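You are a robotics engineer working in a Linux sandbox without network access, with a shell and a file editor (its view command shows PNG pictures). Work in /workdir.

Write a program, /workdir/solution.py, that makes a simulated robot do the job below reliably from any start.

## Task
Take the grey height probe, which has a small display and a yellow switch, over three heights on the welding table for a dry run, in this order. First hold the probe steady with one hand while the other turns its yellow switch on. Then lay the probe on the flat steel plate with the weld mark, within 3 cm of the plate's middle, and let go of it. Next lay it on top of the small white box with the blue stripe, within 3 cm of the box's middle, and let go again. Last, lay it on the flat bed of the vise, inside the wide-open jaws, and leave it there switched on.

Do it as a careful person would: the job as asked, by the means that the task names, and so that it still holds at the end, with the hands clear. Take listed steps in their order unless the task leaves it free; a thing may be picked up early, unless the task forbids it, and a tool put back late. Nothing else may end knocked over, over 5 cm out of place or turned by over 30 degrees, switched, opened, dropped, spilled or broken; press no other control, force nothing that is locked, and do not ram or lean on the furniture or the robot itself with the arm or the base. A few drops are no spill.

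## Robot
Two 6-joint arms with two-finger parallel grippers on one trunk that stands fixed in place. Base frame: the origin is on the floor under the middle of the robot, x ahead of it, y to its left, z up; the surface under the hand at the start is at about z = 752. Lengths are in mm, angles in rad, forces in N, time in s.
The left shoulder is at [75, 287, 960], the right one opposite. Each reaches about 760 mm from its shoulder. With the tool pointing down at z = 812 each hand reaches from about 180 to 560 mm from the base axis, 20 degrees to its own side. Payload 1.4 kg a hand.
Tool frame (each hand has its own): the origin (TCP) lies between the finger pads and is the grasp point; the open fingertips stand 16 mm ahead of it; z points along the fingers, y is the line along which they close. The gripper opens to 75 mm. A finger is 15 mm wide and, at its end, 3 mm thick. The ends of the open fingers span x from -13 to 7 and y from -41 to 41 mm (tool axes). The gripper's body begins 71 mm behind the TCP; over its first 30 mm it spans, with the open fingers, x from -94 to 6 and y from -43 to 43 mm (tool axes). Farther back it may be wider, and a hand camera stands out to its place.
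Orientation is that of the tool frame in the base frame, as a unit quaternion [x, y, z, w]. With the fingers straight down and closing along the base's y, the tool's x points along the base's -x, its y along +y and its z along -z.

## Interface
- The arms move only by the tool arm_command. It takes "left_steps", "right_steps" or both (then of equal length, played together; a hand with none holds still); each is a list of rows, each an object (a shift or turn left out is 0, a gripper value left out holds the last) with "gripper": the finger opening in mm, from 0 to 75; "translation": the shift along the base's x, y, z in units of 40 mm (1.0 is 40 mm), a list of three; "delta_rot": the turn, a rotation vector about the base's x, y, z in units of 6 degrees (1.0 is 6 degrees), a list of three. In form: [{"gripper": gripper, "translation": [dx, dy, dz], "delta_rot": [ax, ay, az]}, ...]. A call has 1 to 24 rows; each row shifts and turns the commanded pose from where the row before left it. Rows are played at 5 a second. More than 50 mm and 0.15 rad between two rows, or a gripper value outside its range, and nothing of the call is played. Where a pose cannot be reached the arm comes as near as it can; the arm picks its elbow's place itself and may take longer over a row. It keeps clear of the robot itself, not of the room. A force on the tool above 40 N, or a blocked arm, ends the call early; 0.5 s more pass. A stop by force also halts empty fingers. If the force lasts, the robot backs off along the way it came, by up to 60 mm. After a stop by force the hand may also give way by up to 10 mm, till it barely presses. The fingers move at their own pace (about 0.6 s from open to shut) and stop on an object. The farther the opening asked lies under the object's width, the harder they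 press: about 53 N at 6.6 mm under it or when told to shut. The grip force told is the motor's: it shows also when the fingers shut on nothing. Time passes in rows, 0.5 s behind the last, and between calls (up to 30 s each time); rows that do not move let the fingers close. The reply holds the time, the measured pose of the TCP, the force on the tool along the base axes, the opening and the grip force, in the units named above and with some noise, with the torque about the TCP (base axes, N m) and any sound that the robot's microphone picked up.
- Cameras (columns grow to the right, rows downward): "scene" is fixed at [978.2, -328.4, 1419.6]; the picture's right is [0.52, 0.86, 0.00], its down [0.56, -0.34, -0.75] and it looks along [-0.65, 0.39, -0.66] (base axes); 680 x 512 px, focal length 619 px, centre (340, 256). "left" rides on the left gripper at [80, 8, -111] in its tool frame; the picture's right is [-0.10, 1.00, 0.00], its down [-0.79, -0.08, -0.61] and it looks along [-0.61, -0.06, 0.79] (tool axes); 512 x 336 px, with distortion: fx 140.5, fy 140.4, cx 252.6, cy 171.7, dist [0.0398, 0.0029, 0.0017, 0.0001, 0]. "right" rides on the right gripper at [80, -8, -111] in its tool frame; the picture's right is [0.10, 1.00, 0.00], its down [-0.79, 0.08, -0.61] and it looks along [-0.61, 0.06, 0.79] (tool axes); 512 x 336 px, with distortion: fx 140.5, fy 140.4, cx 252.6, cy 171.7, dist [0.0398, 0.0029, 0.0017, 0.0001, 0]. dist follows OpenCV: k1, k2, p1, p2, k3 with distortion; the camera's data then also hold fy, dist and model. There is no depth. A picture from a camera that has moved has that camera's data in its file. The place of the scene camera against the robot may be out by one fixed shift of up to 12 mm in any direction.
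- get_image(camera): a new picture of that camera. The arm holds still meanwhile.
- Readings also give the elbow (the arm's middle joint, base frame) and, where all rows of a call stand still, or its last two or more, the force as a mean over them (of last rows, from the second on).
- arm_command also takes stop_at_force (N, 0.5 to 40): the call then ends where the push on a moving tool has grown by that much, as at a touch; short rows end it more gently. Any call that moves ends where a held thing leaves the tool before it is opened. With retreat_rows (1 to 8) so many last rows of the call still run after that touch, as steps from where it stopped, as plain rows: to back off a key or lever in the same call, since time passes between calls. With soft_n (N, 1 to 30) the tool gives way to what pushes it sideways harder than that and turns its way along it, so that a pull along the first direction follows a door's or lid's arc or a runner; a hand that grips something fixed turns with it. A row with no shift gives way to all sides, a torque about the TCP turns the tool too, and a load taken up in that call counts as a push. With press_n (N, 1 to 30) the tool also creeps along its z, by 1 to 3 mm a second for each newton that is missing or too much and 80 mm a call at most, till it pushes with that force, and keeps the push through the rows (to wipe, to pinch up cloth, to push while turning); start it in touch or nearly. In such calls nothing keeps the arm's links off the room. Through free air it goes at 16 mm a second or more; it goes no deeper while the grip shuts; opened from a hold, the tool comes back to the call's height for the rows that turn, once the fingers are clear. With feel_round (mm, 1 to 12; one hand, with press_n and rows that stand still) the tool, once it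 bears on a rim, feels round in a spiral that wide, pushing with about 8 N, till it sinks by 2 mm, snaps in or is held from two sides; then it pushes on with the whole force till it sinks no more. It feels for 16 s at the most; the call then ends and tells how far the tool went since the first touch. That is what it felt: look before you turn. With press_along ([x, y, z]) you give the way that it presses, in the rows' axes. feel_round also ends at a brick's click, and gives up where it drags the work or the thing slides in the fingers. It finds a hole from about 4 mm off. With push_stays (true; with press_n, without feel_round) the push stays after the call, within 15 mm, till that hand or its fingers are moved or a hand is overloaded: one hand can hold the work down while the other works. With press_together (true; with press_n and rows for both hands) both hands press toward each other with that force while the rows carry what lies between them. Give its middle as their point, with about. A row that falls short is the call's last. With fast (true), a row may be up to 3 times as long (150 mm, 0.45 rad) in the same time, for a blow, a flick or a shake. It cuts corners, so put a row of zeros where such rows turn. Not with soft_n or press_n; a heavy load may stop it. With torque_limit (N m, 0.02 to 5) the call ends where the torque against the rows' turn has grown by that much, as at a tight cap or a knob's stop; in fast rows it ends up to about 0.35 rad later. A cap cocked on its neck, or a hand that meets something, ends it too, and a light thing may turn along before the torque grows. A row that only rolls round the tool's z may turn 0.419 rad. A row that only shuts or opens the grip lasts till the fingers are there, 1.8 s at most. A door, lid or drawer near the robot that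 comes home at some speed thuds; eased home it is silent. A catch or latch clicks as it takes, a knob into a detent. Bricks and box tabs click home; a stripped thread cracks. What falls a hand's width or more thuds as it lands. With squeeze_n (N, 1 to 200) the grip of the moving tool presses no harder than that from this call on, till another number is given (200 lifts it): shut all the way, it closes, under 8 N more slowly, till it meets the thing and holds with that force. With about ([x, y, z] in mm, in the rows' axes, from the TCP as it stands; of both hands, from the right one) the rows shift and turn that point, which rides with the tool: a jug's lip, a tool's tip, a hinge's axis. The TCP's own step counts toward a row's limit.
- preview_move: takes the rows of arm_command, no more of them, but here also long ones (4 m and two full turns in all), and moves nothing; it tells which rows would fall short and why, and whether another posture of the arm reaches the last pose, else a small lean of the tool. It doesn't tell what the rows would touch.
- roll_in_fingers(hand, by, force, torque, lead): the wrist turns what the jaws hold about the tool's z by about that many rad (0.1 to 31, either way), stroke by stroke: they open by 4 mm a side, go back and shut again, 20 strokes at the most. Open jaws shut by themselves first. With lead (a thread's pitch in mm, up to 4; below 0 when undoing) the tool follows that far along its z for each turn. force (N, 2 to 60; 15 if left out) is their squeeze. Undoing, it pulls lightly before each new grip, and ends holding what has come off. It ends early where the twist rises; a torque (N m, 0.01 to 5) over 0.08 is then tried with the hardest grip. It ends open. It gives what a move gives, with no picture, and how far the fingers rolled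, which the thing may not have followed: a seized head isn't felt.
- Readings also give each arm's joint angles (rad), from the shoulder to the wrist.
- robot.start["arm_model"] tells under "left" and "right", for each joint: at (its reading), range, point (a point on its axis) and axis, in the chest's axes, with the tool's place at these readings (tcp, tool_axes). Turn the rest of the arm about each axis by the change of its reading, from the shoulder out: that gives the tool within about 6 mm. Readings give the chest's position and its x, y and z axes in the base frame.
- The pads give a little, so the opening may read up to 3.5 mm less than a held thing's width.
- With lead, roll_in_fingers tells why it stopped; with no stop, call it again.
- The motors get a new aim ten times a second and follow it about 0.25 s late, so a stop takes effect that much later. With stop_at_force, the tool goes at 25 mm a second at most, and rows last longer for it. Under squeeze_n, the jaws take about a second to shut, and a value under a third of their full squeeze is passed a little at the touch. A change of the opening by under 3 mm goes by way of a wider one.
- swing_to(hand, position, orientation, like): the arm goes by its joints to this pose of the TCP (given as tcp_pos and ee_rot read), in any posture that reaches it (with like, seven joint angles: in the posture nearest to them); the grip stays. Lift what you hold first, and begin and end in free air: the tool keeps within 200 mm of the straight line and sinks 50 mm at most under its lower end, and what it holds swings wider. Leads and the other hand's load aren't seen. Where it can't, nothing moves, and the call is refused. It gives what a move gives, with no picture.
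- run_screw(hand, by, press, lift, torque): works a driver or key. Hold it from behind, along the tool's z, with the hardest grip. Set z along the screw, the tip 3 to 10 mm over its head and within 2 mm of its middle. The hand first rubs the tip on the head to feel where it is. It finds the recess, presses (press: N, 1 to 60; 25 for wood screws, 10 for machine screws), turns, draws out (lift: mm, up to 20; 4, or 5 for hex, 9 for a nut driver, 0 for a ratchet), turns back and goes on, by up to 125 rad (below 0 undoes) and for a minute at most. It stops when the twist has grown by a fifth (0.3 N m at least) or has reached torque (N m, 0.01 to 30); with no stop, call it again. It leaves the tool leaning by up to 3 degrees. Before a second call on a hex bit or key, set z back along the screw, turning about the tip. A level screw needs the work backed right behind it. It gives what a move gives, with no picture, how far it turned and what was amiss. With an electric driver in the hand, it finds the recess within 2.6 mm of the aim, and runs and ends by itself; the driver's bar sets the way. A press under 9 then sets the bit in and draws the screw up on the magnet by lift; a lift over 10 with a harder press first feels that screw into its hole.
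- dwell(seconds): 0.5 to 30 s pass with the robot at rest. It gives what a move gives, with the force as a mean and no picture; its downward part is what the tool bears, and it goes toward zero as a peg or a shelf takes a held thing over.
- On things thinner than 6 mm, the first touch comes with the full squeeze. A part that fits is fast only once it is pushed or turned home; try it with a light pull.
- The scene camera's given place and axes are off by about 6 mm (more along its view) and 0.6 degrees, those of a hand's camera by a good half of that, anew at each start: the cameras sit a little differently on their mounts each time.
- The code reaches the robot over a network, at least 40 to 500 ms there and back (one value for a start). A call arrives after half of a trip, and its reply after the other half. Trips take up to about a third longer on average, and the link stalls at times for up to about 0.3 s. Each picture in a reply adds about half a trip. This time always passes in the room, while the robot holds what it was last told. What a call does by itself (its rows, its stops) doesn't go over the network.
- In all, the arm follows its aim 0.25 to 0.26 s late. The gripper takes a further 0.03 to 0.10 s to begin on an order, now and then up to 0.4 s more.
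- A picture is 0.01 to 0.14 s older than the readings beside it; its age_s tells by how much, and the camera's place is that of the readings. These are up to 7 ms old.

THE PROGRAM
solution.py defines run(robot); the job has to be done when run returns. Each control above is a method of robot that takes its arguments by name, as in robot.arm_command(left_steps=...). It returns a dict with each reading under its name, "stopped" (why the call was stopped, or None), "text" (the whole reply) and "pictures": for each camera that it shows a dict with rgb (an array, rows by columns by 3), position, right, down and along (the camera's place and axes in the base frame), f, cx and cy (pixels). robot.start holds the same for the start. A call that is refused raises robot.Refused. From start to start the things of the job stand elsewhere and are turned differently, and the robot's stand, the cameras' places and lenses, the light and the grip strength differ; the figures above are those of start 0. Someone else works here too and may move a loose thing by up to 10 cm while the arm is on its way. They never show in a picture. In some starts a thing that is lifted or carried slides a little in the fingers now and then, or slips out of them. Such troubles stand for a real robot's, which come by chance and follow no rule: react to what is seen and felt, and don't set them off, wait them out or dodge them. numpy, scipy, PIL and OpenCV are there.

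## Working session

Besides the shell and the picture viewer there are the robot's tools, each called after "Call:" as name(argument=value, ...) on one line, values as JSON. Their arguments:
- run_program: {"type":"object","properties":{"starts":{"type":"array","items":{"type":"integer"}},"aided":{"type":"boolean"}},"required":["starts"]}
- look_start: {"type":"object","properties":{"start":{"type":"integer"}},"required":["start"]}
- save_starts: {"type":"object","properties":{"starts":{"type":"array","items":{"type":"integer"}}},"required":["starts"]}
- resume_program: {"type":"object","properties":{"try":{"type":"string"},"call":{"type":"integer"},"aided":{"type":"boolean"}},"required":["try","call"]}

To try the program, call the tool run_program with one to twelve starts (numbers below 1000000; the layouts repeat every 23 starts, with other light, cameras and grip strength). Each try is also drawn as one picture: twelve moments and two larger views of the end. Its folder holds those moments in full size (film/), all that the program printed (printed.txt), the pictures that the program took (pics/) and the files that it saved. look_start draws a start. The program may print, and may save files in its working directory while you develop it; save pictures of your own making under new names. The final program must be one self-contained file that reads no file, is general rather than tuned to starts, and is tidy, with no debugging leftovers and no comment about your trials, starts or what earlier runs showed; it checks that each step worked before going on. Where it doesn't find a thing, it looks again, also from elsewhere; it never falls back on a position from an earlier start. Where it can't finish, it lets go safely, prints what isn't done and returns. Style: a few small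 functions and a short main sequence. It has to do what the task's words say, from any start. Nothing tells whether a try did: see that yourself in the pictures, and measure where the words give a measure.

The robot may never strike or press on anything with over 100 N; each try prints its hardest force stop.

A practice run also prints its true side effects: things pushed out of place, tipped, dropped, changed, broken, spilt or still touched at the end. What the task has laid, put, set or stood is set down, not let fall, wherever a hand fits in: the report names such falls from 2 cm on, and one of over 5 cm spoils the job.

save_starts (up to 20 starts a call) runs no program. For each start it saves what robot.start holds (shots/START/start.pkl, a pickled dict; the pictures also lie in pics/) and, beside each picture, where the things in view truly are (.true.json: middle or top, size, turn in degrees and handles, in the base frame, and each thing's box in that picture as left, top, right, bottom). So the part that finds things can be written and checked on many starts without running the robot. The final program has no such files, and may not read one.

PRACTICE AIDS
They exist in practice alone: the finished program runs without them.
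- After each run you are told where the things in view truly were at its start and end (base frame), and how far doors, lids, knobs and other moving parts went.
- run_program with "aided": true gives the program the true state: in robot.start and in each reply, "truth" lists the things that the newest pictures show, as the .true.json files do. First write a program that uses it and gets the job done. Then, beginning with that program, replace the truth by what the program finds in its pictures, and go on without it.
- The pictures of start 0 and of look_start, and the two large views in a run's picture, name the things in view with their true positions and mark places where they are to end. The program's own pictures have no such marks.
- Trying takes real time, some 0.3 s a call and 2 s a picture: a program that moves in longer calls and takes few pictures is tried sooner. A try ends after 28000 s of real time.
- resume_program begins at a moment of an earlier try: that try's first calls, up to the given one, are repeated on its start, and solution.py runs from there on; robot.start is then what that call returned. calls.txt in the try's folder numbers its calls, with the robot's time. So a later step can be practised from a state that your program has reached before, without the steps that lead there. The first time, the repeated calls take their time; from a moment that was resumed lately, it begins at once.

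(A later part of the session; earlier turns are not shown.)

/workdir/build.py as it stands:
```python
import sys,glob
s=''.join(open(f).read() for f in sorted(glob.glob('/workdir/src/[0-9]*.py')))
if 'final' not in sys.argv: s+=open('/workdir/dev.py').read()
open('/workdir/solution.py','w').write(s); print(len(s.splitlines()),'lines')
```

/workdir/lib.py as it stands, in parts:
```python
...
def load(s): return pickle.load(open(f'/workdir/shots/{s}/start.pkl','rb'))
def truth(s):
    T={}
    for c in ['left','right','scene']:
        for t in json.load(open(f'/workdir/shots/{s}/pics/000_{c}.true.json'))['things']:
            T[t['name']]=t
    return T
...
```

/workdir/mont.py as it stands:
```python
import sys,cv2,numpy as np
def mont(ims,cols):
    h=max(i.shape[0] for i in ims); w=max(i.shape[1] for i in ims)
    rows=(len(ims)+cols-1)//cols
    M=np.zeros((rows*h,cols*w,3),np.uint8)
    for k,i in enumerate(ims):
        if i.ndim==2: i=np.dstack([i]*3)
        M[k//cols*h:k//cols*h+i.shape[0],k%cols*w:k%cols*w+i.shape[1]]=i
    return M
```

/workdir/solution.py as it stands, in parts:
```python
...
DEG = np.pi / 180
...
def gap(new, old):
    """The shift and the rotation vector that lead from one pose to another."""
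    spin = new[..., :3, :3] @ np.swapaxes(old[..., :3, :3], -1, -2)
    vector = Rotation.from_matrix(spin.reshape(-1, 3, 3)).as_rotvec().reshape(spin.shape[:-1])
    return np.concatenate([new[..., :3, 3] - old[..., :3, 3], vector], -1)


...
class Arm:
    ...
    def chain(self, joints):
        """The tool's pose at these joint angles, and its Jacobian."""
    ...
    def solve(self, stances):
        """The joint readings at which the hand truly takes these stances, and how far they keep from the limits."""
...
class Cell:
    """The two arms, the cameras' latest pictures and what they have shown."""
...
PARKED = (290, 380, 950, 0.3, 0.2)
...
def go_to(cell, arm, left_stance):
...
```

```bash
cd /workdir; cat ds.py; cat pv.py; python3 build.py
```

```text
"""datasets: calibrated cameras with truth"""
import sys,time,glob,pickle,os
from lib import load,truth
exec(''.join(open(f).read() for f in sorted(glob.glob('/workdir/src/[0-9]*.py'))))
np.set_printoptions(precision=2,suppress=True,linewidth=200)
NM={'probe':'laser height probe','plate':'weld test plate','box':'nozzle box','vise':'vise bed','guard':'clear spatter guard'}
def things_of(T,corner):
    out={}
    for k,n in NM.items():
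        if n not in T: continue
        t=T[n]; p=np.array(t.get('centre',t.get('top')),float)+np.r_[wrap(corner-[23,20],50),0]; y=t['yaw']*DEG
        if k=='vise': p=p+[0,-13.5,0]; y+=np.pi
        if k=='guard': p=p-17*heading(y+np.pi/2)
        p[2]=p[2]+15 if k=='probe' else KINDS[k].top; out[k]=Thing(p,y,t.get('tilt') or 0)
    return out
def mark_holes(c,corner):
    spots=spot_holes(c,*((WORK_AREA,600) if c.name=='scene' else (c.pos+[100,0,0],400)))
    for h in spots[np.hypot(*wrap(spots[:,:2]-corner,PITCH).T)<3.5]: c.mark(h+lattice((-4,4),(-4,4),(0,0)),HOLE)
def run_cases(d):
    """yields (call, kind, believed things, true things, cameras, reply)"""
    from pv import pics
    P,C,L=pics(d); T={}; Ts=[]
    for c in C:
        for t in c[2].get('truth') or []: T[t['name']]=t
        Ts.append(dict(T))
    cam=Camera(dict(rgb=cv2.imread(P[1])[...,::-1],**__import__('json').load(open(P[1][:-3]+'json'))))
    corner=-fit_grid(cam,spot_holes(cam,WORK_AREA,600),cam.pos,0,2*DEG,24)[0][:2]
    for call,kind,things,cams in L:
        cs=[]
        for c in cams:
            o=Camera.__new__(Camera); o.__dict__.update(c); o.rgb=np.ascontiguousarray(cv2.imread(P[c['rgb'][0]])[...,::-1]); o.name=c['rgb'][1]
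            o.marks=cv2.imdecode(c['marks'],0) if 'marks' in c else np.unpackbits(c['clear'])[:o.rgb.shape[0]*o.rgb.shape[1]].reshape(o.rgb.shape[:2]); cs.append(o)
            if 'clear' in c: mark_holes(o,corner)
        yield call,kind,{a:Thing(*b) for a,b in things.items()},things_of({**Ts[-1],**Ts[call-1]},corner),cs,C[call-1][2]
def start_case(s):
    f=f'/workdir/tmp/cal{s}.pkl'; st=load(s); cams=[Camera(st['pictures'][n]) for n in('scene','left','right')]; corner=np.array([23,20.])
    if not os.path.exists(f):
        fits=[fit_grid(cams[0],spot_holes(cams[0],WORK_AREA,600),cams[0].pos,corner,2*DEG,24)]
        for c,h in zip(cams[1:],('left','right')):
            tip=np.array(st[h+'_tcp_pos']); fits.append(fit_grid(c,spot_holes(c,tip,350),tip,corner,9*DEG,15))
        pickle.dump(fits,open(f,'wb'))
    fits=pickle.load(open(f,'rb')); out=[]; T={}
    for k in range(s%23,100,23): T={**truth(k),**T}
    for c,h,fit in zip(cams,('scene','left','right'),fits):
        if fit is None or h!='scene' and np.abs(fit[0][:3]).max()>22: continue
        if h!='scene':
            tip=pose(np.array(st[h+'_tcp_pos']),Rotation.from_quat(st[h+'_ee_rot']).as_matrix())
            for side in (1,-1): c.mark(carried(tip,np.vstack([finger_points(75),finger_points(63)])*[1,side,1]),HIDDEN)
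        c.move(fit[0],c.pos if h=='scene' else np.array(st[h+'_tcp_pos'])); c.name=h; out.append(c); mark_holes(c,corner)
    return things_of(T,corner),out
"""pv.py run_start call... : montage of the pictures taken at those calls"""
import sys,glob,pickle,cv2,numpy as np
from mont import mont
def pics(d):
    C,L=pickle.load(open(f'/workdir/runs/{d}/calls.pkl','rb'))
    fs=sorted(f for f in glob.glob(f'/workdir/runs/{d}/pics/*.png') if not f.split('/')[-1].startswith('000_'))
    fs.sort(key=lambda f:int(f.split('/')[-1].split('_')[0]))
    idx=[i+1 for i,c in enumerate(C) if c[0]=='get_image']
    assert len(idx)==len(fs),(len(idx),len(fs))
    return dict(zip(idx,fs)),C,L
if __name__=='__main__':
    ims=[]
    for a in sys.argv[1:]:
        if 'start' in a: P=pics(a)[0]
        else:
            im=cv2.imread(P[int(a)]); ims.append(im if im.shape[1]<600 else cv2.resize(im,(512,386),interpolation=cv2.INTER_AREA))
    cv2.imwrite('/workdir/tmp/m.png',mont(ims,3 if len(ims)!=4 else 2))
984 lines
```

Call:
run_program(starts=[0,1,2,7,8,15], aided=true)

```text
start 0: the program ran to its end; ended at 367 s after 228 calls; force stops 0; side effects: none; picture: runs/013_start0/film.png
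truly, at the start (base frame, mm): laser height probe middle [642.0, 39.0, 767.0], turned 0.0 degrees; probe switch middle [587.0, 39.0, 789.0], turned to -0.0 degrees (shut 0.0, open 60.0); weld test plate middle [363.0, 63.0, 758.0], turned -136.0 degrees; nozzle box middle [341.0, -147.0, 777.0], turned -84.0 degrees; vise bed top [645.0, -75.0, 802.0], turned -90.0 degrees; clear spatter guard middle [572.0, -303.0, 787.0], turned -96.0 degrees
truly, at the end (base frame, mm): laser height probe middle [651.0, -87.0, 817.0], turned 179.0 degrees; probe switch middle [707.0, -88.0, 839.0], turned to 60.0 degrees (shut 0.0, open 60.0); weld test plate middle [363.0, 63.0, 758.0], turned -136.0 degrees; nozzle box middle [341.0, -147.0, 777.0], turned -84.0 degrees; vise bed top [645.0, -75.0, 802.0], turned -90.0 degrees; CLEAR key middle [536.0, 501.0, 812.0], slid to -0.0 (shut 0.0, open 2.0); GAS key middle [553.0, 479.0, 812.0], slid to -0.0 (shut 0.0, open 2.0); HOLD key middle [571.0, 456.0, 812.0], slid to -0.0 (shut 0.0, open 2.0); clear spatter guard middle [572.0, -303.0, 787.0], turned -96.0 degrees; RUN key middle [588.0, 434.0, 812.0], slid to -0.0 (shut 0.0, open 2.0); HOME key middle [559.0, 519.0, 812.0], slid to -0.0 (shut 0.0, open 2.0); DEL key middle [576.0, 497.0, 812.0], slid to -0.0 (shut 0.0, open 2.0); REC key middle [594.0, 474.0, 812.0], slid to -0.0 (shut 0.0, open 2.0); pendant enabling button middle [605.0, 345.0, 796.0], slid to -0.0 (shut 0.0, open 3.0); SPEED key middle [611.0, 452.0, 812.0], slid to -0.0 (shut 0.0, open 2.0); Z plus key middle [581.0, 537.0, 812.0], slid to -0.0 (shut 0.0, open 2.0)
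truly, parts that move: probe switch turns from 0 (shut) to 60 (open) degrees: -0 at the start, -0 to 60 on the way, 60 at the end; pendant enabling button slides from 0 (shut) to 3 (open) mm: -0 at the start, -0 to -0 on the way, -0 at the end; pendant stop button slides from 0 (shut) to 6 (open) mm: 0 at the start, 0 to 0 on the way, 0 at the end; RUN key slides from 0 (shut) to 2 (open) mm: -0 at the start, -0 to -0 on the way, -0 at the end; HOLD key slides from 0 (shut) to 2 (open) mm: -0 at the start, -0 to -0 on the way, -0 at the end; GAS key slides from 0 (shut) to 2 (open) mm: -0 at the start, -0 to -0 on the way, -0 at the end; SPEED key slides from 0 (shut) to 2 (open) mm: -0 at the start, -0 to -0 on the way, -0 at the end; CLEAR key slides from 0 (shut) to 2 (open) mm: -0 at the start, -0 to -0 on the way, -0 at the end

start 1: the program ran to its end; ended at 422 s after 259 calls; force stops 0; side effects: none; picture: runs/013_start1/film.png
truly, at the start (base frame, mm): laser height probe middle [679.0, 80.0, 767.0], turned 0.0 degrees; probe switch middle [623.0, 80.0, 789.0], turned to -0.0 degrees (shut 0.0, open 60.0); weld test plate middle [287.0, 16.0, 758.0], turned -166.0 degrees; nozzle box middle [425.0, -220.0, 777.0], turned -68.0 degrees; vise bed top [649.0, -41.0, 802.0], turned -90.0 degrees; CLEAR key middle [436.0, 451.0, 812.0], slid to -0.0 (shut 0.0, open 2.0); GAS key middle [453.0, 429.0, 812.0], slid to -0.0 (shut 0.0, open 2.0); HOME key middle [459.0, 469.0, 812.0], slid to -0.0 (shut 0.0, open 2.0); DEL key middle [476.0, 447.0, 812.0], slid to -0.0 (shut 0.0, open 2.0); HOLD key middle [471.0, 406.0, 812.0], slid to -0.0 (shut 0.0, open 2.0); Z plus key middle [482.0, 487.0, 812.0], slid to -0.0 (shut 0.0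, open 2.0); REC key middle [494.0, 424.0, 812.0], slid to -0.0 (shut 0.0, open 2.0); Y plus key middle [499.0, 464.0, 812.0], slid to -0.0 (shut 0.0, open 2.0); RUN key middle [488.0, 384.0, 812.0], slid to -0.0 (shut 0.0, open 2.0); Z minus key middle [504.0, 505.0, 812.0], slid to -0.0 (shut 0.0, open 2.0); X plus key middle [517.0, 442.0, 812.0], slid to -0.0 (shut 0.0, open 2.0)
truly, at the end (base frame, mm): laser height probe middle [653.0, -56.0, 817.0], turned -1.0 degrees; probe switch middle [598.0, -54.0, 839.0], turned to 60.0 degrees (shut 0.0, open 60.0); weld test plate middle [287.0, 16.0, 758.0], turned -166.0 degrees; nozzle box middle [425.0, -220.0, 777.0], turned -68.0 degrees; vise bed top [649.0, -41.0, 802.0], turned -90.0 degrees; CLEAR key middle [436.0, 451.0, 812.0], slid to -0.0 (shut 0.0, open 2.0); GAS key middle [453.0, 429.0, 812.0], slid to -0.0 (shut 0.0, open 2.0); HOLD key middle [471.0, 406.0, 812.0], slid to -0.0 (shut 0.0, open 2.0); HOME key middle [459.0, 469.0, 812.0], slid to -0.0 (shut 0.0, open 2.0); RUN key middle [488.0, 384.0, 812.0], slid to -0.0 (shut 0.0, open 2.0); DEL key middle [476.0, 447.0, 812.0], slid to -0.0 (shut 0.0, open 2.0); REC key middle [494.0, 424.0, 812.0], slid to -0.0 (shut 0.0, open 2.0); Z plus key middle [482.0, 487.0, 812.0], slid to -0.0 (shut 0.0, open 2.0); SPEED key middle [511.0, 402.0, 812.0], slid to -0.0 (shut 0.0, open 2.0); Y plus key middle [499.0, 464.0, 812.0], slid to -0.0 (shut 0.0, open 2.0); X plus key middle [517.0, 442.0, 812.0], slid to -0.0 (shut 0.0, open 2.0)
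truly, parts that move: probe switch turns from 0 (shut) to 60 (open) degrees: -0 at the start, -0 to 60 on the way, 60 at the end; CLEAR key slides from 0 (shut) to 2 (open) mm: -0 at the start, -0 to -0 on the way, -0 at the end; GAS key slides from 0 (shut) to 2 (open) mm: -0 at the start, -0 to -0 on the way, -0 at the end; HOME key slides from 0 (shut) to 2 (open) mm: -0 at the start, -0 to -0 on the way, -0 at the end; DEL key slides from 0 (shut) to 2 (open) mm: -0 at the start, -0 to -0 on the way, -0 at the end; HOLD key slides from 0 (shut) to 2 (open) mm: -0 at the start, -0 to -0 on the way, -0 at the end; Z plus key slides from 0 (shut) to 2 (open) mm: -0 at the start, -0 to -0 on the way, -0 at the end; REC key slides from 0 (shut) to 2 (open) mm: -0 at the start, -0 to -0 on the way, -0 at the end

start 2: the program ran to its end; ended at 314 s after 200 calls; force stops 0; side effects: none; picture: runs/013_start2/film.png
truly, at the start (base frame, mm): laser height probe middle [542.0, 196.0, 767.0], turned 0.0 degrees; probe switch middle [486.0, 196.0, 789.0], turned to -0.0 degrees (shut 0.0, open 60.0); weld test plate middle [262.0, 10.0, 758.0], turned 32.0 degrees; nozzle box middle [261.0, -184.0, 777.0], turned 131.0 degrees; vise bed top [492.0, 9.0, 802.0], turned -90.0 degrees; vise jaw middle [492.0, -85.0, 822.0], slid to 30.0 (shut -70.0, open 36.0); clear spatter guard middle [419.0, -219.0, 787.0], turned -96.0 degrees; machine vise middle [492.0, -49.0, 798.0], turned -90.0 degrees; pendant enabling button middle [555.0, 345.0, 796.0], slid to -0.0 (shut 0.0, open 3.0); vise screw middle [492.0, -263.0, 821.0], turned to 2700.0 degrees (shut 0.0, open 360.0); pendant stop button middle [611.0, 321.0, 836.0], slid to 0.0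 (shut 0.0, open 6.0); RUN key middle [538.0, 434.0, 812.0], slid to -0.0 (shut 0.0, open 2.0); HOLD key middle [521.0, 456.0, 812.0], slid to -0.0 (shut 0.0, open 2.0); GAS key middle [503.0, 479.0, 812.0], slid to -0.0 (shut 0.0, open 2.0); CLEAR key middle [486.0, 501.0, 812.0], slid to -0.0 (shut 0.0, open 2.0); SPEED key middle [561.0, 452.0, 812.0], slid to -0.0 (shut 0.0, open 2.0)
truly, at the end (base frame, mm): laser height probe middle [494.0, -9.0, 817.0], turned 0.0 degrees; probe switch middle [438.0, -9.0, 839.0], turned to 60.0 degrees (shut 0.0, open 60.0); weld test plate middle [262.0, 10.0, 758.0], turned 32.0 degrees; nozzle box middle [261.0, -184.0, 777.0], turned 131.0 degrees; vise bed top [492.0, 9.0, 802.0], turned -90.0 degrees; clear spatter guard middle [419.0, -219.0, 787.0], turned -96.0 degrees; vise screw middle [492.0, -263.0, 821.0], turned to 2700.0 degrees (shut 0.0, open 360.0); CLEAR key middle [486.0, 501.0, 812.0], slid to -0.0 (shut 0.0, open 2.0); GAS key middle [503.0, 479.0, 812.0], slid to -0.0 (shut 0.0, open 2.0); HOLD key middle [521.0, 456.0, 812.0], slid to -0.0 (shut 0.0, open 2.0); RUN key middle [538.0, 434.0, 812.0], slid to -0.0 (shut 0.0, open 2.0); HOME key middle [509.0, 519.0, 812.0], slid to -0.0 (shut 0.0, open 2.0); DEL key middle [526.0, 497.0, 812.0], slid to -0.0 (shut 0.0, open 2.0); pendant enabling button middle [555.0, 345.0, 796.0], slid to -0.0 (shut 0.0, open 3.0); REC key middle [544.0, 474.0, 812.0], slid to -0.0 (shut 0.0, open 2.0); SPEED key middle [561.0, 452.0, 812.0], slid to -0.0 (shut 0.0, open 2.0)
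truly, parts that move: probe switch turns from 0 (shut) to 60 (open) degrees: -0 at the start, -0 to 60 on the way, 60 at the end; vise jaw slides from -70 (shut) to 36 (open) mm: 30 at the start, 30 to 30 on the way, 30 at the end; pendant enabling button slides from 0 (shut) to 3 (open) mm: -0 at the start, -0 to -0 on the way, -0 at the end; vise screw turns from 0 (shut) to 360 (open) degrees: 2700 at the start, 2700 to 2700 on the way, 2700 at the end; pendant stop button slides from 0 (shut) to 6 (open) mm: 0 at the start, 0 to 0 on the way, 0 at the end; RUN key slides from 0 (shut) to 2 (open) mm: -0 at the start, -0 to -0 on the way, -0 at the end; HOLD key slides from 0 (shut) to 2 (open) mm: -0 at the start, -0 to -0 on the way, -0 at the end; GAS key slides from 0 (shut) to 2 (open) mm: -0 at the start, -0 to -0 on the way, -0 at the end

start 7: the program ran to its end; ended at 331 s after 200 calls; force stops 0; side effects: none; picture: runs/013_start7/film.png
truly, at the start (base frame, mm): laser height probe middle [438.0, 216.0, 767.0], turned 0.0 degrees; probe switch middle [383.0, 216.0, 789.0], turned to -0.0 degrees (shut 0.0, open 60.0); weld test plate middle [287.0, -52.0, 758.0], turned 33.0 degrees; nozzle box middle [396.0, -264.0, 777.0], turned 54.0 degrees; vise bed top [595.0, -31.0, 802.0], turned -90.0 degrees; clear spatter guard middle [522.0, -259.0, 787.0], turned -96.0 degrees; vise screw middle [595.0, -303.0, 821.0], turned to 2700.0 degrees (shut 0.0, open 360.0); vise jaw middle [595.0, -125.0, 822.0], slid to 30.0 (shut -70.0, open 36.0); machine vise middle [595.0, -89.0, 798.0], turned -90.0 degrees; CLEAR key middle [486.0, 551.0, 812.0], slid to -0.0 (shut 0.0, open 2.0); GAS key middle [503.0, 529.0, 812.0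], slid to -0.0 (shut 0.0, open 2.0); HOLD key middle [521.0, 506.0, 812.0], slid to -0.0 (shut 0.0, open 2.0); HOME key middle [509.0, 569.0, 812.0], slid to -0.0 (shut 0.0, open 2.0); DEL key middle [526.0, 547.0, 812.0], slid to -0.0 (shut 0.0, open 2.0); RUN key middle [538.0, 484.0, 812.0], slid to -0.0 (shut 0.0, open 2.0); REC key middle [544.0, 524.0, 812.0], slid to -0.0 (shut 0.0, open 2.0)
truly, at the end (base frame, mm): laser height probe middle [602.0, -42.0, 817.0], turned 0.0 degrees; probe switch middle [546.0, -43.0, 839.0], turned to 60.0 degrees (shut 0.0, open 60.0); weld test plate middle [287.0, -52.0, 758.0], turned 33.0 degrees; nozzle box middle [396.0, -264.0, 777.0], turned 54.0 degrees; vise bed top [595.0, -31.0, 802.0], turned -90.0 degrees; clear spatter guard middle [522.0, -259.0, 787.0], turned -96.0 degrees; vise screw middle [595.0, -303.0, 821.0], turned to 2700.0 degrees (shut 0.0, open 360.0); vise jaw middle [595.0, -125.0, 822.0], slid to 30.0 (shut -70.0, open 36.0)
truly, parts that move: probe switch turns from 0 (shut) to 60 (open) degrees: -0 at the start, -0 to 60 on the way, 60 at the end; vise screw turns from 0 (shut) to 360 (open) degrees: 2700 at the start, 2700 to 2700 on the way, 2700 at the end; vise jaw slides from -70 (shut) to 36 (open) mm: 30 at the start, 30 to 30 on the way, 30 at the end; CLEAR key slides from 0 (shut) to 2 (open) mm: -0 at the start, -0 to -0 on the way, -0 at the end; GAS key slides from 0 (shut) to 2 (open) mm: -0 at the start, -0 to -0 on the way, -0 at the end; HOLD key slides from 0 (shut) to 2 (open) mm: -0 at the start, -0 to -0 on the way, -0 at the end; HOME key slides from 0 (shut) to 2 (open) mm: -0 at the start, -0 to -0 on the way, -0 at the end; DEL key slides from 0 (shut)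 to 2 (open) mm: -0 at the start, -0 to -0 on the way, -0 at the end

start 8: the program ran to its end; ended at 880 s after 516 calls; force stops 0; side effects: none; picture: runs/013_start8/film.png
truly, at the start (base frame, mm): laser height probe middle [680.0, 229.0, 767.0], turned 0.0 degrees; probe switch middle [625.0, 229.0, 789.0], turned to -0.0 degrees (shut 0.0, open 60.0); weld test plate middle [425.0, -12.0, 758.0], turned 161.0 degrees; nozzle box middle [347.0, -157.0, 777.0], turned 96.0 degrees; vise bed top [592.0, 59.0, 802.0], turned -90.0 degrees; clear spatter guard middle [519.0, -169.0, 787.0], turned -96.0 degrees; vise screw middle [592.0, -213.0, 821.0], turned to 2700.0 degrees (shut 0.0, open 360.0); vise jaw middle [592.0, -35.0, 822.0], slid to 30.0 (shut -70.0, open 36.0); machine vise middle [592.0, 1.0, 798.0], turned -90.0 degrees; pendant enabling button middle [505.0, 395.0, 796.0], slid to -0.0 (shut 0.0, open 3.0); pendant stop button middle [560.0, 371.0, 836.0], slid to 0.0 (shut 0.0, open 6.0); RUN key middle [488.0, 484.0, 812.0], slid to -0.0 (shut 0.0, open 2.0); HOLD key middle [471.0, 506.0, 812.0], slid to -0.0 (shut 0.0, open 2.0); GAS key middle [453.0, 529.0, 812.0], slid to -0.0 (shut 0.0, open 2.0); SPEED key middle [511.0, 502.0, 812.0], slid to -0.0 (shut 0.0, open 2.0); CLEAR key middle [436.0, 551.0, 812.0], slid to -0.0 (shut 0.0, open 2.0)
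truly, at the end (base frame, mm): laser height probe middle [283.0, 18.0, 767.0], turned -122.0 degrees; probe switch middle [312.0, 65.0, 789.0], turned to 0.0 degrees (shut 0.0, open 60.0); weld test plate middle [425.0, -12.0, 758.0], turned 161.0 degrees; nozzle box middle [347.0, -157.0, 777.0], turned 96.0 degrees; vise bed top [592.0, 59.0, 802.0], turned -90.0 degrees; HOLD key middle [471.0, 506.0, 812.0], slid to -0.0 (shut 0.0, open 2.0); pendant enabling button middle [505.0, 395.0, 796.0], slid to -0.0 (shut 0.0, open 3.0); GAS key middle [453.0, 529.0, 812.0], slid to -0.0 (shut 0.0, open 2.0); RUN key middle [488.0, 484.0, 812.0], slid to -0.0 (shut 0.0, open 2.0); CLEAR key middle [436.0, 551.0, 812.0], slid to -0.0 (shut 0.0, open 2.0); REC key middle [494.0, 524.0, 812.0], slid to -0.0 (shut 0.0, open 2.0); DEL key middle [476.0, 547.0, 812.0], slid to -0.0 (shut 0.0, open 2.0); SPEED key middle [511.0, 502.0, 812.0], slid to -0.0 (shut 0.0, open 2.0); pendant stop button middle [560.0, 371.0, 836.0], slid to 0.0 (shut 0.0, open 6.0); HOME key middle [459.0, 569.0, 812.0], slid to -0.0 (shut 0.0, open 2.0); X plus key middle [517.0, 542.0, 812.0], slid to -0.0 (shut 0.0, open 2.0)
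truly, parts that move: probe switch turns from 0 (shut) to 60 (open) degrees: -0 at the start, -0 to -0 on the way, 0 at the end; vise screw turns from 0 (shut) to 360 (open) degrees: 2700 at the start, 2700 to 2700 on the way, 2700 at the end; vise jaw slides from -70 (shut) to 36 (open) mm: 30 at the start, 30 to 30 on the way, 30 at the end; pendant enabling button slides from 0 (shut) to 3 (open) mm: -0 at the start, -0 to -0 on the way, -0 at the end; pendant stop button slides from 0 (shut) to 6 (open) mm: 0 at the start, 0 to 0 on the way, 0 at the end; RUN key slides from 0 (shut) to 2 (open) mm: -0 at the start, -0 to -0 on the way, -0 at the end; HOLD key slides from 0 (shut) to 2 (open) mm: -0 at the start, -0 to -0 on the way, -0 at the end; GAS key slides from 0 (shut) to 2 (open) mm: -0 at the start, -0 to -0 on the way, -0 at the end
Gave up: the fingers did not get round the switch.
Not done: switch the probe on, lay the probe on the plate, lay the probe on the box, lay the probe on the vise.

start 15: the program ran to its end; ended at 839 s after 432 calls; force stops 0; side effects: none; picture: runs/013_start15/film.png
truly, at the start (base frame, mm): laser height probe middle [601.0, 183.0, 767.0], turned 0.0 degrees; probe switch middle [545.0, 183.0, 789.0], turned to -0.0 degrees (shut 0.0, open 60.0); weld test plate middle [380.0, 40.0, 758.0], turned 14.0 degrees; nozzle box middle [533.0, -128.0, 777.0], turned -178.0 degrees; vise bed top [745.0, 9.0, 802.0], turned -90.0 degrees; CLEAR key middle [486.0, 501.0, 812.0], slid to -0.0 (shut 0.0, open 2.0); GAS key middle [503.0, 479.0, 812.0], slid to -0.0 (shut 0.0, open 2.0); HOME key middle [509.0, 519.0, 812.0], slid to -0.0 (shut 0.0, open 2.0); HOLD key middle [521.0, 456.0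, 812.0], slid to -0.0 (shut 0.0, open 2.0); DEL key middle [526.0, 497.0, 812.0], slid to -0.0 (shut 0.0, open 2.0); Z plus key middle [532.0, 537.0, 812.0], slid to -0.0 (shut 0.0, open 2.0); RUN key middle [538.0, 434.0, 812.0], slid to -0.0 (shut 0.0, open 2.0); REC key middle [544.0, 474.0, 812.0], slid to -0.0 (shut 0.0, open 2.0); Y plus key middle [549.0, 514.0, 812.0], slid to -0.0 (shut 0.0, open 2.0); Z minus key middle [554.0, 555.0, 812.0], slid to -0.0 (shut 0.0, open 2.0); SPEED key middle [561.0, 452.0, 812.0], slid to -0.0 (shut 0.0, open 2.0)
truly, at the end (base frame, mm): laser height probe middle [744.0, -7.0, 817.0], turned 0.0 degrees; probe switch middle [688.0, -7.0, 839.0], turned to 60.0 degrees (shut 0.0, open 60.0); weld test plate middle [380.0, 40.0, 758.0], turned 14.0 degrees; nozzle box middle [533.0, -128.0, 777.0], turned -178.0 degrees; vise bed top [745.0, 9.0, 802.0], turned -90.0 degrees; CLEAR key middle [486.0, 501.0, 812.0], slid to -0.0 (shut 0.0, open 2.0); GAS key middle [503.0, 479.0, 812.0], slid to -0.0 (shut 0.0, open 2.0); HOLD key middle [521.0, 456.0, 812.0], slid to -0.0 (shut 0.0, open 2.0); RUN key middle [538.0, 434.0, 812.0], slid to -0.0 (shut 0.0, open 2.0); HOME key middle [509.0, 519.0, 812.0], slid to -0.0 (shut 0.0, open 2.0); DEL key middle [526.0, 497.0, 812.0], slid to -0.0 (shut 0.0, open 2.0); REC key middle [544.0, 474.0, 812.0], slid to -0.0 (shut 0.0, open 2.0); pendant enabling button middle [555.0, 345.0, 796.0], slid to -0.0 (shut 0.0, open 3.0); SPEED key middle [561.0, 452.0, 812.0], slid to -0.0 (shut 0.0, open 2.0); Z plus key middle [532.0, 537.0, 812.0], slid to -0.0 (shut 0.0, open 2.0); Y plus key middle [549.0, 514.0, 812.0], slid to -0.0 (shut 0.0, open 2.0)
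truly, parts that move: probe switch turns from 0 (shut) to 60 (open) degrees: -0 at the start, -0 to 60 on the way, 60 at the end; CLEAR key slides from 0 (shut) to 2 (open) mm: -0 at the start, -0 to -0 on the way, -0 at the end; GAS key slides from 0 (shut) to 2 (open) mm: -0 at the start, -0 to -0 on the way, -0 at the end; HOME key slides from 0 (shut) to 2 (open) mm: -0 at the start, -0 to -0 on the way, -0 at the end; HOLD key slides from 0 (shut) to 2 (open) mm: -0 at the start, -0 to -0 on the way, -0 at the end; DEL key slides from 0 (shut) to 2 (open) mm: -0 at the start, -0 to -0 on the way, -0 at the end; Z plus key slides from 0 (shut) to 2 (open) mm: -0 at the start, -0 to -0 on the way, -0 at the end; RUN key slides from 0 (shut) to 2 (open) mm: -0 at the start, -0 to -0 on the way, -0 at the end
```

```bash
cd /workdir; python3 tr.py 013 | cut -c1-2500
```

```text
013_start0 #8 box() err[-0.  7. 25.] -4d s1.40 tilt0; SWITCH_ON; #8 left [ 0 50 36]; #22 t=66.6 !! ['stopped: stopped in row 1 (left hand): the held thing left the tool; the commanded pose is now the measured one']; #22 glide left [603.1  42.  806.2   0.4  48.8] False miss [0. 0. 0.] [-0.6 -0.  -0. ]; TROUBLE the probe could not be lifted or slipped out; SWITCH_ON; #37 left [ 0 50 24]; #84 right [180 40 46]; #110 t=221.0 !! ['heard: click']; PLATE; #122 right [180 0 0]; #137 box(130) err[-3.  8. 25.] 2d s1.02 tilt0; BOX; #155 right [180 0 0]; VISE; #191 right [180 50 24]
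013_start1 SWITCH_ON; #8 left [ 0 50 0]; #47 NOT probe(35); TROUBLE the probe is not where it was expected; SWITCH_ON; #62 left [0 0 0]; #101 right [180 40 46]; #129 t=237.0 !! ['heard: click']; PLATE; #143 left [0 0 0]; BOX; #183 right [0 0 0]; VISE; #220 right [ 0 50 24]
013_start15 SWITCH_ON; #8 left [ 0 24 0]; #48 right [180 40 46]; #54 NOT probe(35); TROUBLE the probe is not where it was expected; SWITCH_ON; #70 left [0 0 0]; #103 right [180 40 46]; TROUBLE the grip missed the switch; SWITCH_ON; #153 left [0 0 0]; #189 right [180 40 46]; TROUBLE the grip missed the switch; SWITCH_ON; #239 left [0 0 0]; #274 right [180 40 46]; #299 t=613.8 !! ['heard: click']; PLATE; #314 left [0 0 0]; BOX; #354 right [ 0 12 12]; VISE; #391 right [ 0 67 42]
013_start2 SWITCH_ON; #8 left [ 0 12 0]; #49 right [180 40 46]; #75 t=136.7 !! ['heard: click']; PLATE; #88 left [180 0 0]; BOX; #128 right [0 0 0]; #144 NOT plate(130); VISE; #164 right [ 0 24 0]
013_start7 SWITCH_ON; #8 left [0 0 0]; #45 right [180 40 46]; #73 t=142.0 !! ['heard: click']; PLATE; #87 left [180 0 0]; BOX; #128 right [0 0 0]; VISE; #164 right [ 0 50 24]
013_start8 SWITCH_ON; #8 left [ 0 50 0]; #50 right [180 40 46]; #73 glide left [303.7  70.3 837.  -28.9  42.1] False miss [0. 0. 0.] [ 0.1 -0.1  0. ]; #75 glide left [304.2  70.2 837.3 -28.9  42. ] False miss [0. 0. 0.] [ 0.1 -0.   0. ]; TROUBLE the fingers did not get round the switch; SWITCH_ON; #97 left [0 0 0]; #133 right [180 40 46]; #156 glide left [306.4  68.1 836.5 -30.7  42.6] False miss [0. 0. 0.] [-0.2  0.1 -0. ]; #158 glide left [306.4  68.  837.  -30.9  42.6] False miss [0. 0. 0.] [-0.1  0.1 -0. ]; TROUBLE the fingers did not get round the switch; #179 box(130) err[ 2.  3. 25.] 6d s1.39 tilt0; SWITCH_ON; #179 left [0 0 0]; #216 right [180 40 46]; #239 glide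 left [308.1  64.2 835.3 -31.1  43.1] False miss [0. 0. 0.] [ 0.3 -0.2  0. ]; #241 glide left [308.3  64.4 835.6 -31.2  43. ] False miss [0. 0. 0.] [ 0.3 -0.2  0. ]; TROUBLE the fingers did not get round the switch; SWITCH_ON; #262 left [0 0 0]; #298 right [180 40 46]; #321 glide left [304.7  65.4 837.6 -31.8  43. ] False miss [0. 0. 0.] [ 0.2 -0.1  0. ]; #323 glide left [304.3  65.2 837.8 -32.   42.8] False miss [0. 0. 0.] [ 0.1 -0.1  0. ]; TROUBLE the fingers did not get round the switch; SWITCH_ON; #344 left [0 0 0]; #382 right [180 40 46]; #405 glide left [306.6  67.  836.  -31.   42.4] False miss [0. 0. 0.] [-0.2  0.1 -0. ]; #407 glide left [306.8  67.3 836.3 -31.   42.4] False miss [0. 0. 0.] [-0.2  0.1 -0. ]; TROUBLE the fingers did not get round the switch; SWITCH_ON; #428 left [0 0 0]; #464 right [180 40 46]; #485 probe(35) err[-0.  0. 15.] -1d s1.01 tilt1; #489 glide left [305.6  67.7 817.6 -32.1  42.6] False miss [0. 0. 0.] [-0.1  0.1 -0. ]; #491 glide left [306.   67.8 817.9 -32.3  42.5] False miss [0. 0. 0.] [-0.1  0.1 -0. ]; TROUBLE the fingers did not get round the switch; #493 glide left [306.   67.8 817.9 -32.3  42.5] False miss [0. 0. 0.] [-0.1  0.1 -0. ]; TROUBLE the hand was stopped on its way or lost its load
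```

```bash
cd /workdir; python3 - <<'EOF'
import pickle
C,_=pickle.load(open('runs/013_start8/calls.pkl','rb'))
for i in (72,74,): print(C[i][2]['text'][:420].replace('\n',' | ')); print([l for l in C[i][2]['text'].split('\n') if 'reach' in l])
EOF
sed -n '/#50 take_hold/,/#76 /p' runs/013_start8/trace.txt | cut -c1-190 | head -30; echo; sed -n '/#4[0-9] set_down\|#3[0-9] set_down/,/#6[23] take/p' runs/013_start1/trace.txt | cut -c1-210 | head -32
```

```text
time: 138.7 | left_tcp_pos: [298.4, 57.1, 849.6] | left_ee_rot: [0.201, 0.899, -0.119, 0.37] | left_force: [-0.4, 1.9, 0.8] | left_wrist_torque: [0.0, 0.02, 0.02] | left_opening: 24.7 | left_finger_force: 0.1 | left_joint angles: [0.869, 0.002, 0.0, 2.569, -0.197, 1.812, 0.333] | left_elbow: [71.7, 285.9, 1222.1] | left hand out of reach, approached as far as the arm can: row 1 (row 1: the arm would meet the robot's body; short by 11.
["left hand out of reach, approached as far as the arm can: row 1 (row 1: the arm would meet the robot's body; short by 11.0 mm and 0.0 rad)"]
time: 139.8 | left_tcp_pos: [298.4, 57.0, 849.6] | left_ee_rot: [0.201, 0.899, -0.119, 0.37] | left_force: [-0.4, 2.3, 2.7] | left_wrist_torque: [0.0, 0.12, 0.01] | left_opening: 24.7 | left_finger_force: 0.1 | left_joint angles: [0.869, 0.002, 0.0, 2.569, -0.197, 1.812, 0.333] | left_elbow: [71.7, 285.9, 1222.1] | left hand out of reach, approached as far as the arm can: row 1 (row 1: the arm would meet the robot's body; short by 12.
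["left hand out of reach, approached as far as the arm can: row 1 (row 1: the arm would meet the robot's body; short by 12.0 mm and 0.0 rad)"]
  #50 take_hold  right [180.  40.  46.]
    #51 grip right (56.0,) -> 56.0
    #51 travel  right [259.8 -20.8 774.   60.5  40. ] 60
      #51 route [ 290.  -380.   950.   -17.2   11.5][ 274.9 -200.4  909.    21.7   25.7][259.8 -20.8 909.   60.5  40. ]
    #55 learn right True [-0.8  0.3  1.6] [-0.  -0.8 -0.1] mount [ 1.5  1.3 -0.6]
    #55 locate probe (35,) True [281.3  19.2 782. ] -119d s=0.92 TRUE [281.7  18.2 767. ] -119.0 tilt 0 sw 0.0
    #65 glide right [259. -21. 774.  61.  40.] True miss [-0.6  0.4 -0.8] [ 0.2 -0.   0.1]
    #66 grip right (0,) -> 39.8
  #66 turn_switch  left
    #67 grip left (25,) -> 24.7
    #67 travel  left [303.   70.7 805.  -29.   42. ] 35
      #67 route [290.  380.  950.   17.2  11.5][296.5 225.3 840.   -5.9  26.7][303.   70.7 840.  -29.   42. ]
    #71 learn left True [ 1.5 -2.  -1.1] [ 0.1  0.2 -0.3] mount [-1.3 -1.9  1.7]
    #71 locate probe (35,) True [280.7  20.2 782. ] -118d s=1.00 TRUE [280.7  19.2 767. ] -119.0 tilt 0 sw 0.0
    #73 glide left [303.7  70.3 837.  -28.9  42.1] False miss [0. 0. 0.] [ 0.1 -0.1  0. ]
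    #74 learn left True [ 0.9 -0.6  0.6] [0.2 0.3 0.1] mount [-1.4 -2.2  1.7]
    #75 glide left [304.2  70.2 837.3 -28.9  42. ] False miss [0. 0. 0.] [ 0.1 -0.   0. ]
    TROUBLE the fingers did not get round the switch
  TROUBLE the fingers did not get round the switch
#75 clear_hands 
  #75 let_go left 25
    #76 grip left (25,) -> 24.7
```

```bash
cd /workdir; sed -n '/#48 take_hold/,/TROUBLE/p' runs/013_start15/trace.txt | cut -c1-200 | head -30; grep -n -B12 'missed the switch' runs/013_start15/trace.txt | grep -v TROUBLE | cut -c1-200 | head -26;  sed -n '/turn_switch/,/click/p' runs/013_start15/trace.txt | tail -9 | cut -c1-200
```

```text
  #48 take_hold  right [180.  40.  46.]
    #49 grip right (56.0,) -> 55.9
    #49 travel  right [403. 196. 774.  86.  40.] 60
      #49 route [ 290.  -380.   950.   -17.2   11.5][398.1 126.1 834.   86.   40. ][403. 196. 834.  86.  40.]
    #54 learn right True [ 1.2 -5.8 -4.7] [-0.7  0.1 -0.1] mount [ 2.6  2.  -2.2]
    #54 locate probe (35,) False  TRUE [367.6 320.6 767. ] -95.0 tilt 0 sw 0.0
    TROUBLE the probe is not where it was expected
84-    #115 glide right [392.3 214.1 774.   75.5  40. ] True miss [-1.  -0.1  1.3] [0.2 0.1 0. ]
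85-    #116 grip right (0,) -> 39.6
86-  #116 turn_switch  left
87-    #117 grip left (25,) -> 24.5
88-    #117 travel  left [411.9 313.9 805.  -14.5  42. ] 35
89-      #117 route [290.  380.  950.   17.2  11.5][344.1 331.4 840.  -14.5  42. ][411.9 313.9 840.  -14.5  42. ]
90-    #121 learn left True [-0.  -1.7  0.5] [-0.2  0.2  0.3] mount [ 4.4 -0.6 -1.9]
91-    #121 locate probe (35,) True [405.1 259.9 782. ] -104d s=0.88 TRUE [405.6 258.6 767. ] -103.0 tilt 0 sw 0.0
92-    #126 glide left [412.2 315.3 805.  -13.5  42. ] True miss [-0.1 -0.1 -0.6] [ 0.1 -0.2  0. ]
93-    #127 learn left True [ 0.3 -1.3  0.6] [-0.1 -0.4 -0.3] mount [ 4.5 -0.7 -2. ]
94-    #128 glide left [412.2 315.3 805.  -13.5  42. ] True miss [-0.1 -1.   0.9] [ 0.  -0.1 -0.1]
95-    #129 grip left (0,) -> 20.4
--
146-    #200 glide right [408.5 195.  774.   75.   40. ] True miss [ 0.1  0.3 -1.2] [0.2 0.3 0.1]
147-    #201 grip right (0,) -> 39.7
148-  #201 turn_switch  left
149-    #202 grip left (25,) -> 24.7
150-    #202 travel  left [428.9 294.5 805.  -15.   42. ] 35
151-      #202 route [290.  380.  950.   17.2  11.5][361.3 312.7 840.  -15.   42. ][428.9 294.5 840.  -15.   42. ]
152-    #206 learn left True [-0.7 -0.5  0.8] [-0.2 -0.2  0.1] mount [ 4.5 -0.4 -1.7]
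153-    #206 locate probe (35,) True [420.7 240.9 782. ] -104d s=0.86 TRUE [421.6 238.6 767. ] -104.0 tilt 0 sw 0.0
154-    #211 glide left [427.8 296.2 805.  -13.5  42. ] True miss [1.4 1.1 0.1] [-0.2 -0.   0.2]
155-    #212 learn left True [ 0.7 -0.2  0.3] [-0.  -0.2  0.2] mount [ 4.5 -0.4 -1.7]
156-    #216 glide left [427.8 296.2 805.  -13.5  42. ] True miss [0.2 0.1 0.9] [ 0.2 -0.2 -0.1]
157-    #217 grip left (0,) -> 20.6
    #287 travel  left [392.4 318.4 805.  -14.   42. ] 35
      #287 route [290.  380.  950.   17.2  11.5][341.2 349.2 840.    1.6  26.7][392.4 318.4 840.  -14.   42. ]
    #290 learn left True [-0.9  0.2  1.4] [-0.3 -0.1  0.3] mount [ 4.5 -0.2 -1.5]
    #290 locate probe (35,) True [384.1 264.7 782. ] -105d s=0.89 TRUE [384.6 262.6 767. ] -104.0 tilt 0 sw 0.0
    #295 glide left [392.1 320.  805.  -14.5  42. ] True miss [ 0.3 -0.1 -0.1] [ 0.3 -0.2  0. ]
    #296 learn left True [ 0.5 -1.8 -0.2] [0.1 0.3 0. ] mount [ 4.5 -0.3 -1.4]
    #297 glide left [392.1 320.  805.  -14.5  42. ] True miss [-1.1  0.  -0.7] [ 0.   0.2 -0. ]
    #298 grip left (0,) -> 5.5
    #299 t=613.8 !! ['heard: click']
```

```bash
cd /workdir; grep -n -B11 -A12 -m1 'TROUBLE' runs/013_start1/trace.txt | cut -c1-200; python3 - <<'EOF'
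from lib import truth
T=truth(0); print(T['probe switch'],T['laser height probe'])
EOF
python3 pv.py 013_start1 46 47 013_start15 127 296
```

```text
20-      #24 glide left [678.5  80.  809.    0.5  50. ] True miss [ 2.1 -1.5  0.8] [-0.3 -0.7  0.1]
21-      #24 travel  left [460.  80. 774. -90.  50.] 35
22-        #24 route [678.5  80.  809.    0.5  50. ][519.5 129.3 809.  -44.8  50. ][460.  80. 809. -90.  50.]
23-      #27 learn left True [-1.4 -0.7  2.5] [ 0.2 -0.4  0.2] mount [-1.  -0.7 -0.8]
24-      #27 set_down  left [460.   80.  782.  -90.  751.7]
25-        #28 glide left [460.  80. 802. -90.  50.] True miss [ 0.5 -0.6  0.3] [-0.6 -0.3  0.3]
26-        #40 let_go left
27-          #41 grip left (56.0,) -> 55.7
28-          #45 glide left [460.   80.  815.7 -90.   50. ] True miss [-1.   0.2  0.2] [ 0.2 -0.2 -0. ]
29-      #47 learn left True [-1.2 -2.1  0.1] [ 0.  -0.   0.1] mount [-1.2 -0.6 -0.5]
30-      #47 locate probe (35,) False  TRUE [462.6  77.4 767. ] -90.0 tilt 0 sw 0.0
31:      TROUBLE the probe is not where it was expected
32-    TROUBLE the probe is not where it was expected
33-  TROUBLE the probe is not where it was expected
34-#47 clear_hands 
35-  #47 let_go left 56.0
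36-    #48 grip left (56.0,) -> 55.7
37-    #52 glide left [460.   80.  865.7 -90.   50. ] True miss [0.8 0.3 0.6] [ 0.  -0.  -0.1]
38-  #52 travel  left [290.  380.  950.   17.2  11.5]
39-    #52 route [460.   80.  865.7 -90.   50. ][375.  230.  865.7 -36.4  30.7][290.  380.  950.   17.2  11.5]
40-#54 survey 
41-  #57 learn left True [ 0.2  2.3 -1.3] [-0.2 -0.3  0.1] mount [-1.5 -0.1 -0.2]
42-  #60 learn right True [ 0.6 -2.5 -0.1] [ 0.2  0.2 -0.2] mount [-1.   0.1 -0.3]
43-  #62 locate plate (130,) True [287.6  17.  764. ] 14d s=1.23 TRUE [286.6  15.4 758. ] -166.0 tilt 0 sw 0.0
{'name': 'probe switch', 'centre': [587.0, 39.0, 789.0], 'handles': [[587.0, 39.0, 795.0]], 'moves': 'turns', 'axis': [0.0, 0.0, -1.0], 'pivot': [587.0, 39.0, 782.0], 'now': -0.0, 'shut_open': [0.0, 60.0], 'box': [414, 347, 432, 366]} {'name': 'laser height probe', 'centre': [642.0, 39.0, 767.0], 'size': [151.0, 40.0, 30.0], 'yaw': 0.0, 'tilt': 0, 'foot_top_z': [752.0, 782.0], 'box': [403, 348, 494, 448]}
```

View /workdir/tmp/m.png

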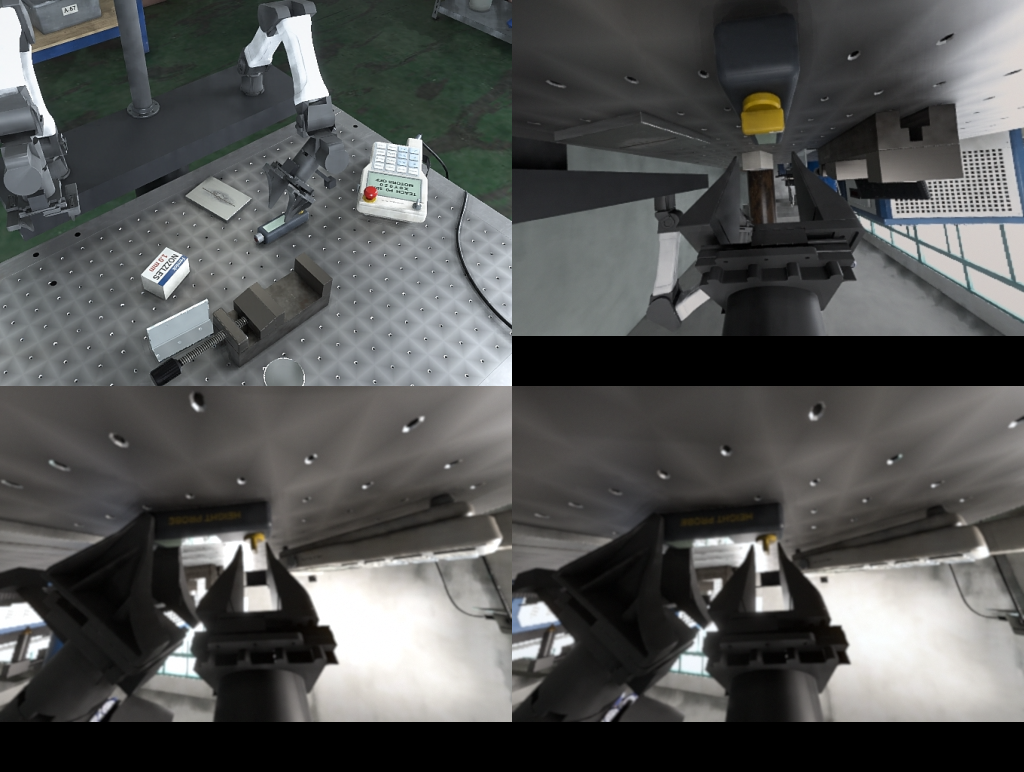

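```bash
cd /workdir; python3 build.py final; cat >> solution.py <<'EOF'


def run(robot):
    import pickle
    cell = Cell(robot); out = []
    for arm in cell.arms: go_to(cell, arm, PARKED)
    arm = cell.left
    for y, yaw, tilt, z in itertools.product((-100, 0, 100, 200, 300), (-100, -60, -20, 20, 60), (0, 24, 42, 62), (775, 870)):
        S = np.array([(x, y, z, yaw * DEG, tilt * DEG) for x in range(470, 149, -15)])
        J, room = arm.solve(S); ok = room > 0.05
        if ok.sum() < 2: continue
        S, J = S[ok], J[ok]; aim = arm.aim; rows = []
        for f in arm.chain(J)[0]:
            s, aim = gap(f, aim), f
            rows.append({"translation": list(s[:3] / 40), "delta_rot": list(s[3:] / (6 * DEG))})
        out.append((S, J, robot.preview_move(left_steps=rows)["text"]))
    pickle.dump(out, open('pre.pkl', 'wb'))
EOF
```

```text
918 lines
```

Call:
run_program(starts=[8], aided=true)

```text
start 8: the program ran to its end; ended at 28 s after 185 calls; force stops 0; side effects: none; picture: runs/014_start8/film.png
truly, at the start (base frame, mm): laser height probe middle [680.0, 229.0, 767.0], turned 0.0 degrees; probe switch middle [625.0, 229.0, 789.0], turned to -0.0 degrees (shut 0.0, open 60.0); weld test plate middle [425.0, -12.0, 758.0], turned 161.0 degrees; nozzle box middle [347.0, -157.0, 777.0], turned 96.0 degrees; vise bed top [592.0, 59.0, 802.0], turned -90.0 degrees; clear spatter guard middle [519.0, -169.0, 787.0], turned -96.0 degrees; vise screw middle [592.0, -213.0, 821.0], turned to 2700.0 degrees (shut 0.0, open 360.0); vise jaw middle [592.0, -35.0, 822.0], slid to 30.0 (shut -70.0, open 36.0); machine vise middle [592.0, 1.0, 798.0], turned -90.0 degrees; pendant enabling button middle [505.0, 395.0, 796.0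], slid to -0.0 (shut 0.0, open 3.0); pendant stop button middle [560.0, 371.0, 836.0], slid to 0.0 (shut 0.0, open 6.0); RUN key middle [488.0, 484.0, 812.0], slid to -0.0 (shut 0.0, open 2.0); HOLD key middle [471.0, 506.0, 812.0], slid to -0.0 (shut 0.0, open 2.0); GAS key middle [453.0, 529.0, 812.0], slid to -0.0 (shut 0.0, open 2.0); SPEED key middle [511.0, 502.0, 812.0], slid to -0.0 (shut 0.0, open 2.0); CLEAR key middle [436.0, 551.0, 812.0], slid to -0.0 (shut 0.0, open 2.0)
truly, at the end (base frame, mm): laser height probe middle [680.0, 229.0, 767.0], turned 0.0 degrees; probe switch middle [625.0, 229.0, 789.0], turned to -0.0 degrees (shut 0.0, open 60.0); weld test plate middle [425.0, -12.0, 758.0], turned 161.0 degrees; nozzle box middle [347.0, -157.0, 777.0], turned 96.0 degrees; vise bed top [592.0, 59.0, 802.0], turned -90.0 degrees; HOLD key middle [471.0, 506.0, 812.0], slid to -0.0 (shut 0.0, open 2.0); GAS key middle [453.0, 529.0, 812.0], slid to -0.0 (shut 0.0, open 2.0); pendant enabling button middle [505.0, 395.0, 796.0], slid to -0.0 (shut 0.0, open 3.0); RUN key middle [488.0, 484.0, 812.0], slid to -0.0 (shut 0.0, open 2.0); CLEAR key middle [436.0, 551.0, 812.0], slid to -0.0 (shut 0.0, open 2.0); REC key middle [494.0, 524.0, 812.0], slid to -0.0 (shut 0.0, open 2.0); DEL key middle [476.0, 547.0, 812.0], slid to -0.0 (shut 0.0, open 2.0); SPEED key middle [511.0, 502.0, 812.0], slid to -0.0 (shut 0.0, open 2.0); HOME key middle [459.0, 569.0, 812.0], slid to -0.0 (shut 0.0, open 2.0); pendant stop button middle [560.0, 371.0, 836.0], slid to 0.0 (shut 0.0, open 6.0); X plus key middle [517.0, 542.0, 812.0], slid to -0.0 (shut 0.0, open 2.0)
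truly, parts that move: probe switch turns from 0 (shut) to 60 (open) degrees: -0 at the start, -0 to -0 on the way, -0 at the end; vise screw turns from 0 (shut) to 360 (open) degrees: 2700 at the start, 2700 to 2700 on the way, 2700 at the end; vise jaw slides from -70 (shut) to 36 (open) mm: 30 at the start, 30 to 30 on the way, 30 at the end; pendant enabling button slides from 0 (shut) to 3 (open) mm: -0 at the start, -0 to -0 on the way, -0 at the end; pendant stop button slides from 0 (shut) to 6 (open) mm: 0 at the start, 0 to 0 on the way, 0 at the end; RUN key slides from 0 (shut) to 2 (open) mm: -0 at the start, -0 to -0 on the way, -0 at the end; HOLD key slides from 0 (shut) to 2 (open) mm: -0 at the start, -0 to -0 on the way, -0 at the end; GAS key slides from 0 (shut) to 2 (open) mm: -0 at the start, -0 to -0 on the way, -0 at the end
```

```bash
cd /workdir; python3 - <<'EOF'
import pickle,re,numpy as np,collections
P=pickle.load(open('runs/014_start8/pre.pkl','rb'))
c=collections.Counter(re.sub(r'[-\d.]+','#',t)[:260] for _,_,t in P)
for k,v in c.most_common(4): print(v,k)
print([t for _,_,t in P if 'body' in t][0][:900])
EOF
```

```text
23 every row is in reach
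21 left hand would fall short: row #, #, #, #, #, # (row #: the arm would meet the robot's body; short by # mm and # rad; no clear posture reaches the last pose from here)
20 left hand would fall short: row #, #, #, #, # (row #: the arm would meet the robot's body; short by # mm and # rad; no clear posture reaches the last pose from here)
17 left hand would fall short: row #, # (row #: the arm would meet the robot's body; short by # mm and # rad; no clear posture reaches the last pose from here; it does with the tool turned by [#, #, #] rad about the base axes)
left hand would fall short: row 9, 10, 11, 12, 13, 14 (row 9: the arm would meet the robot's body; short by 13.0 mm and 0.0 rad; no clear posture reaches the last pose from here)
```

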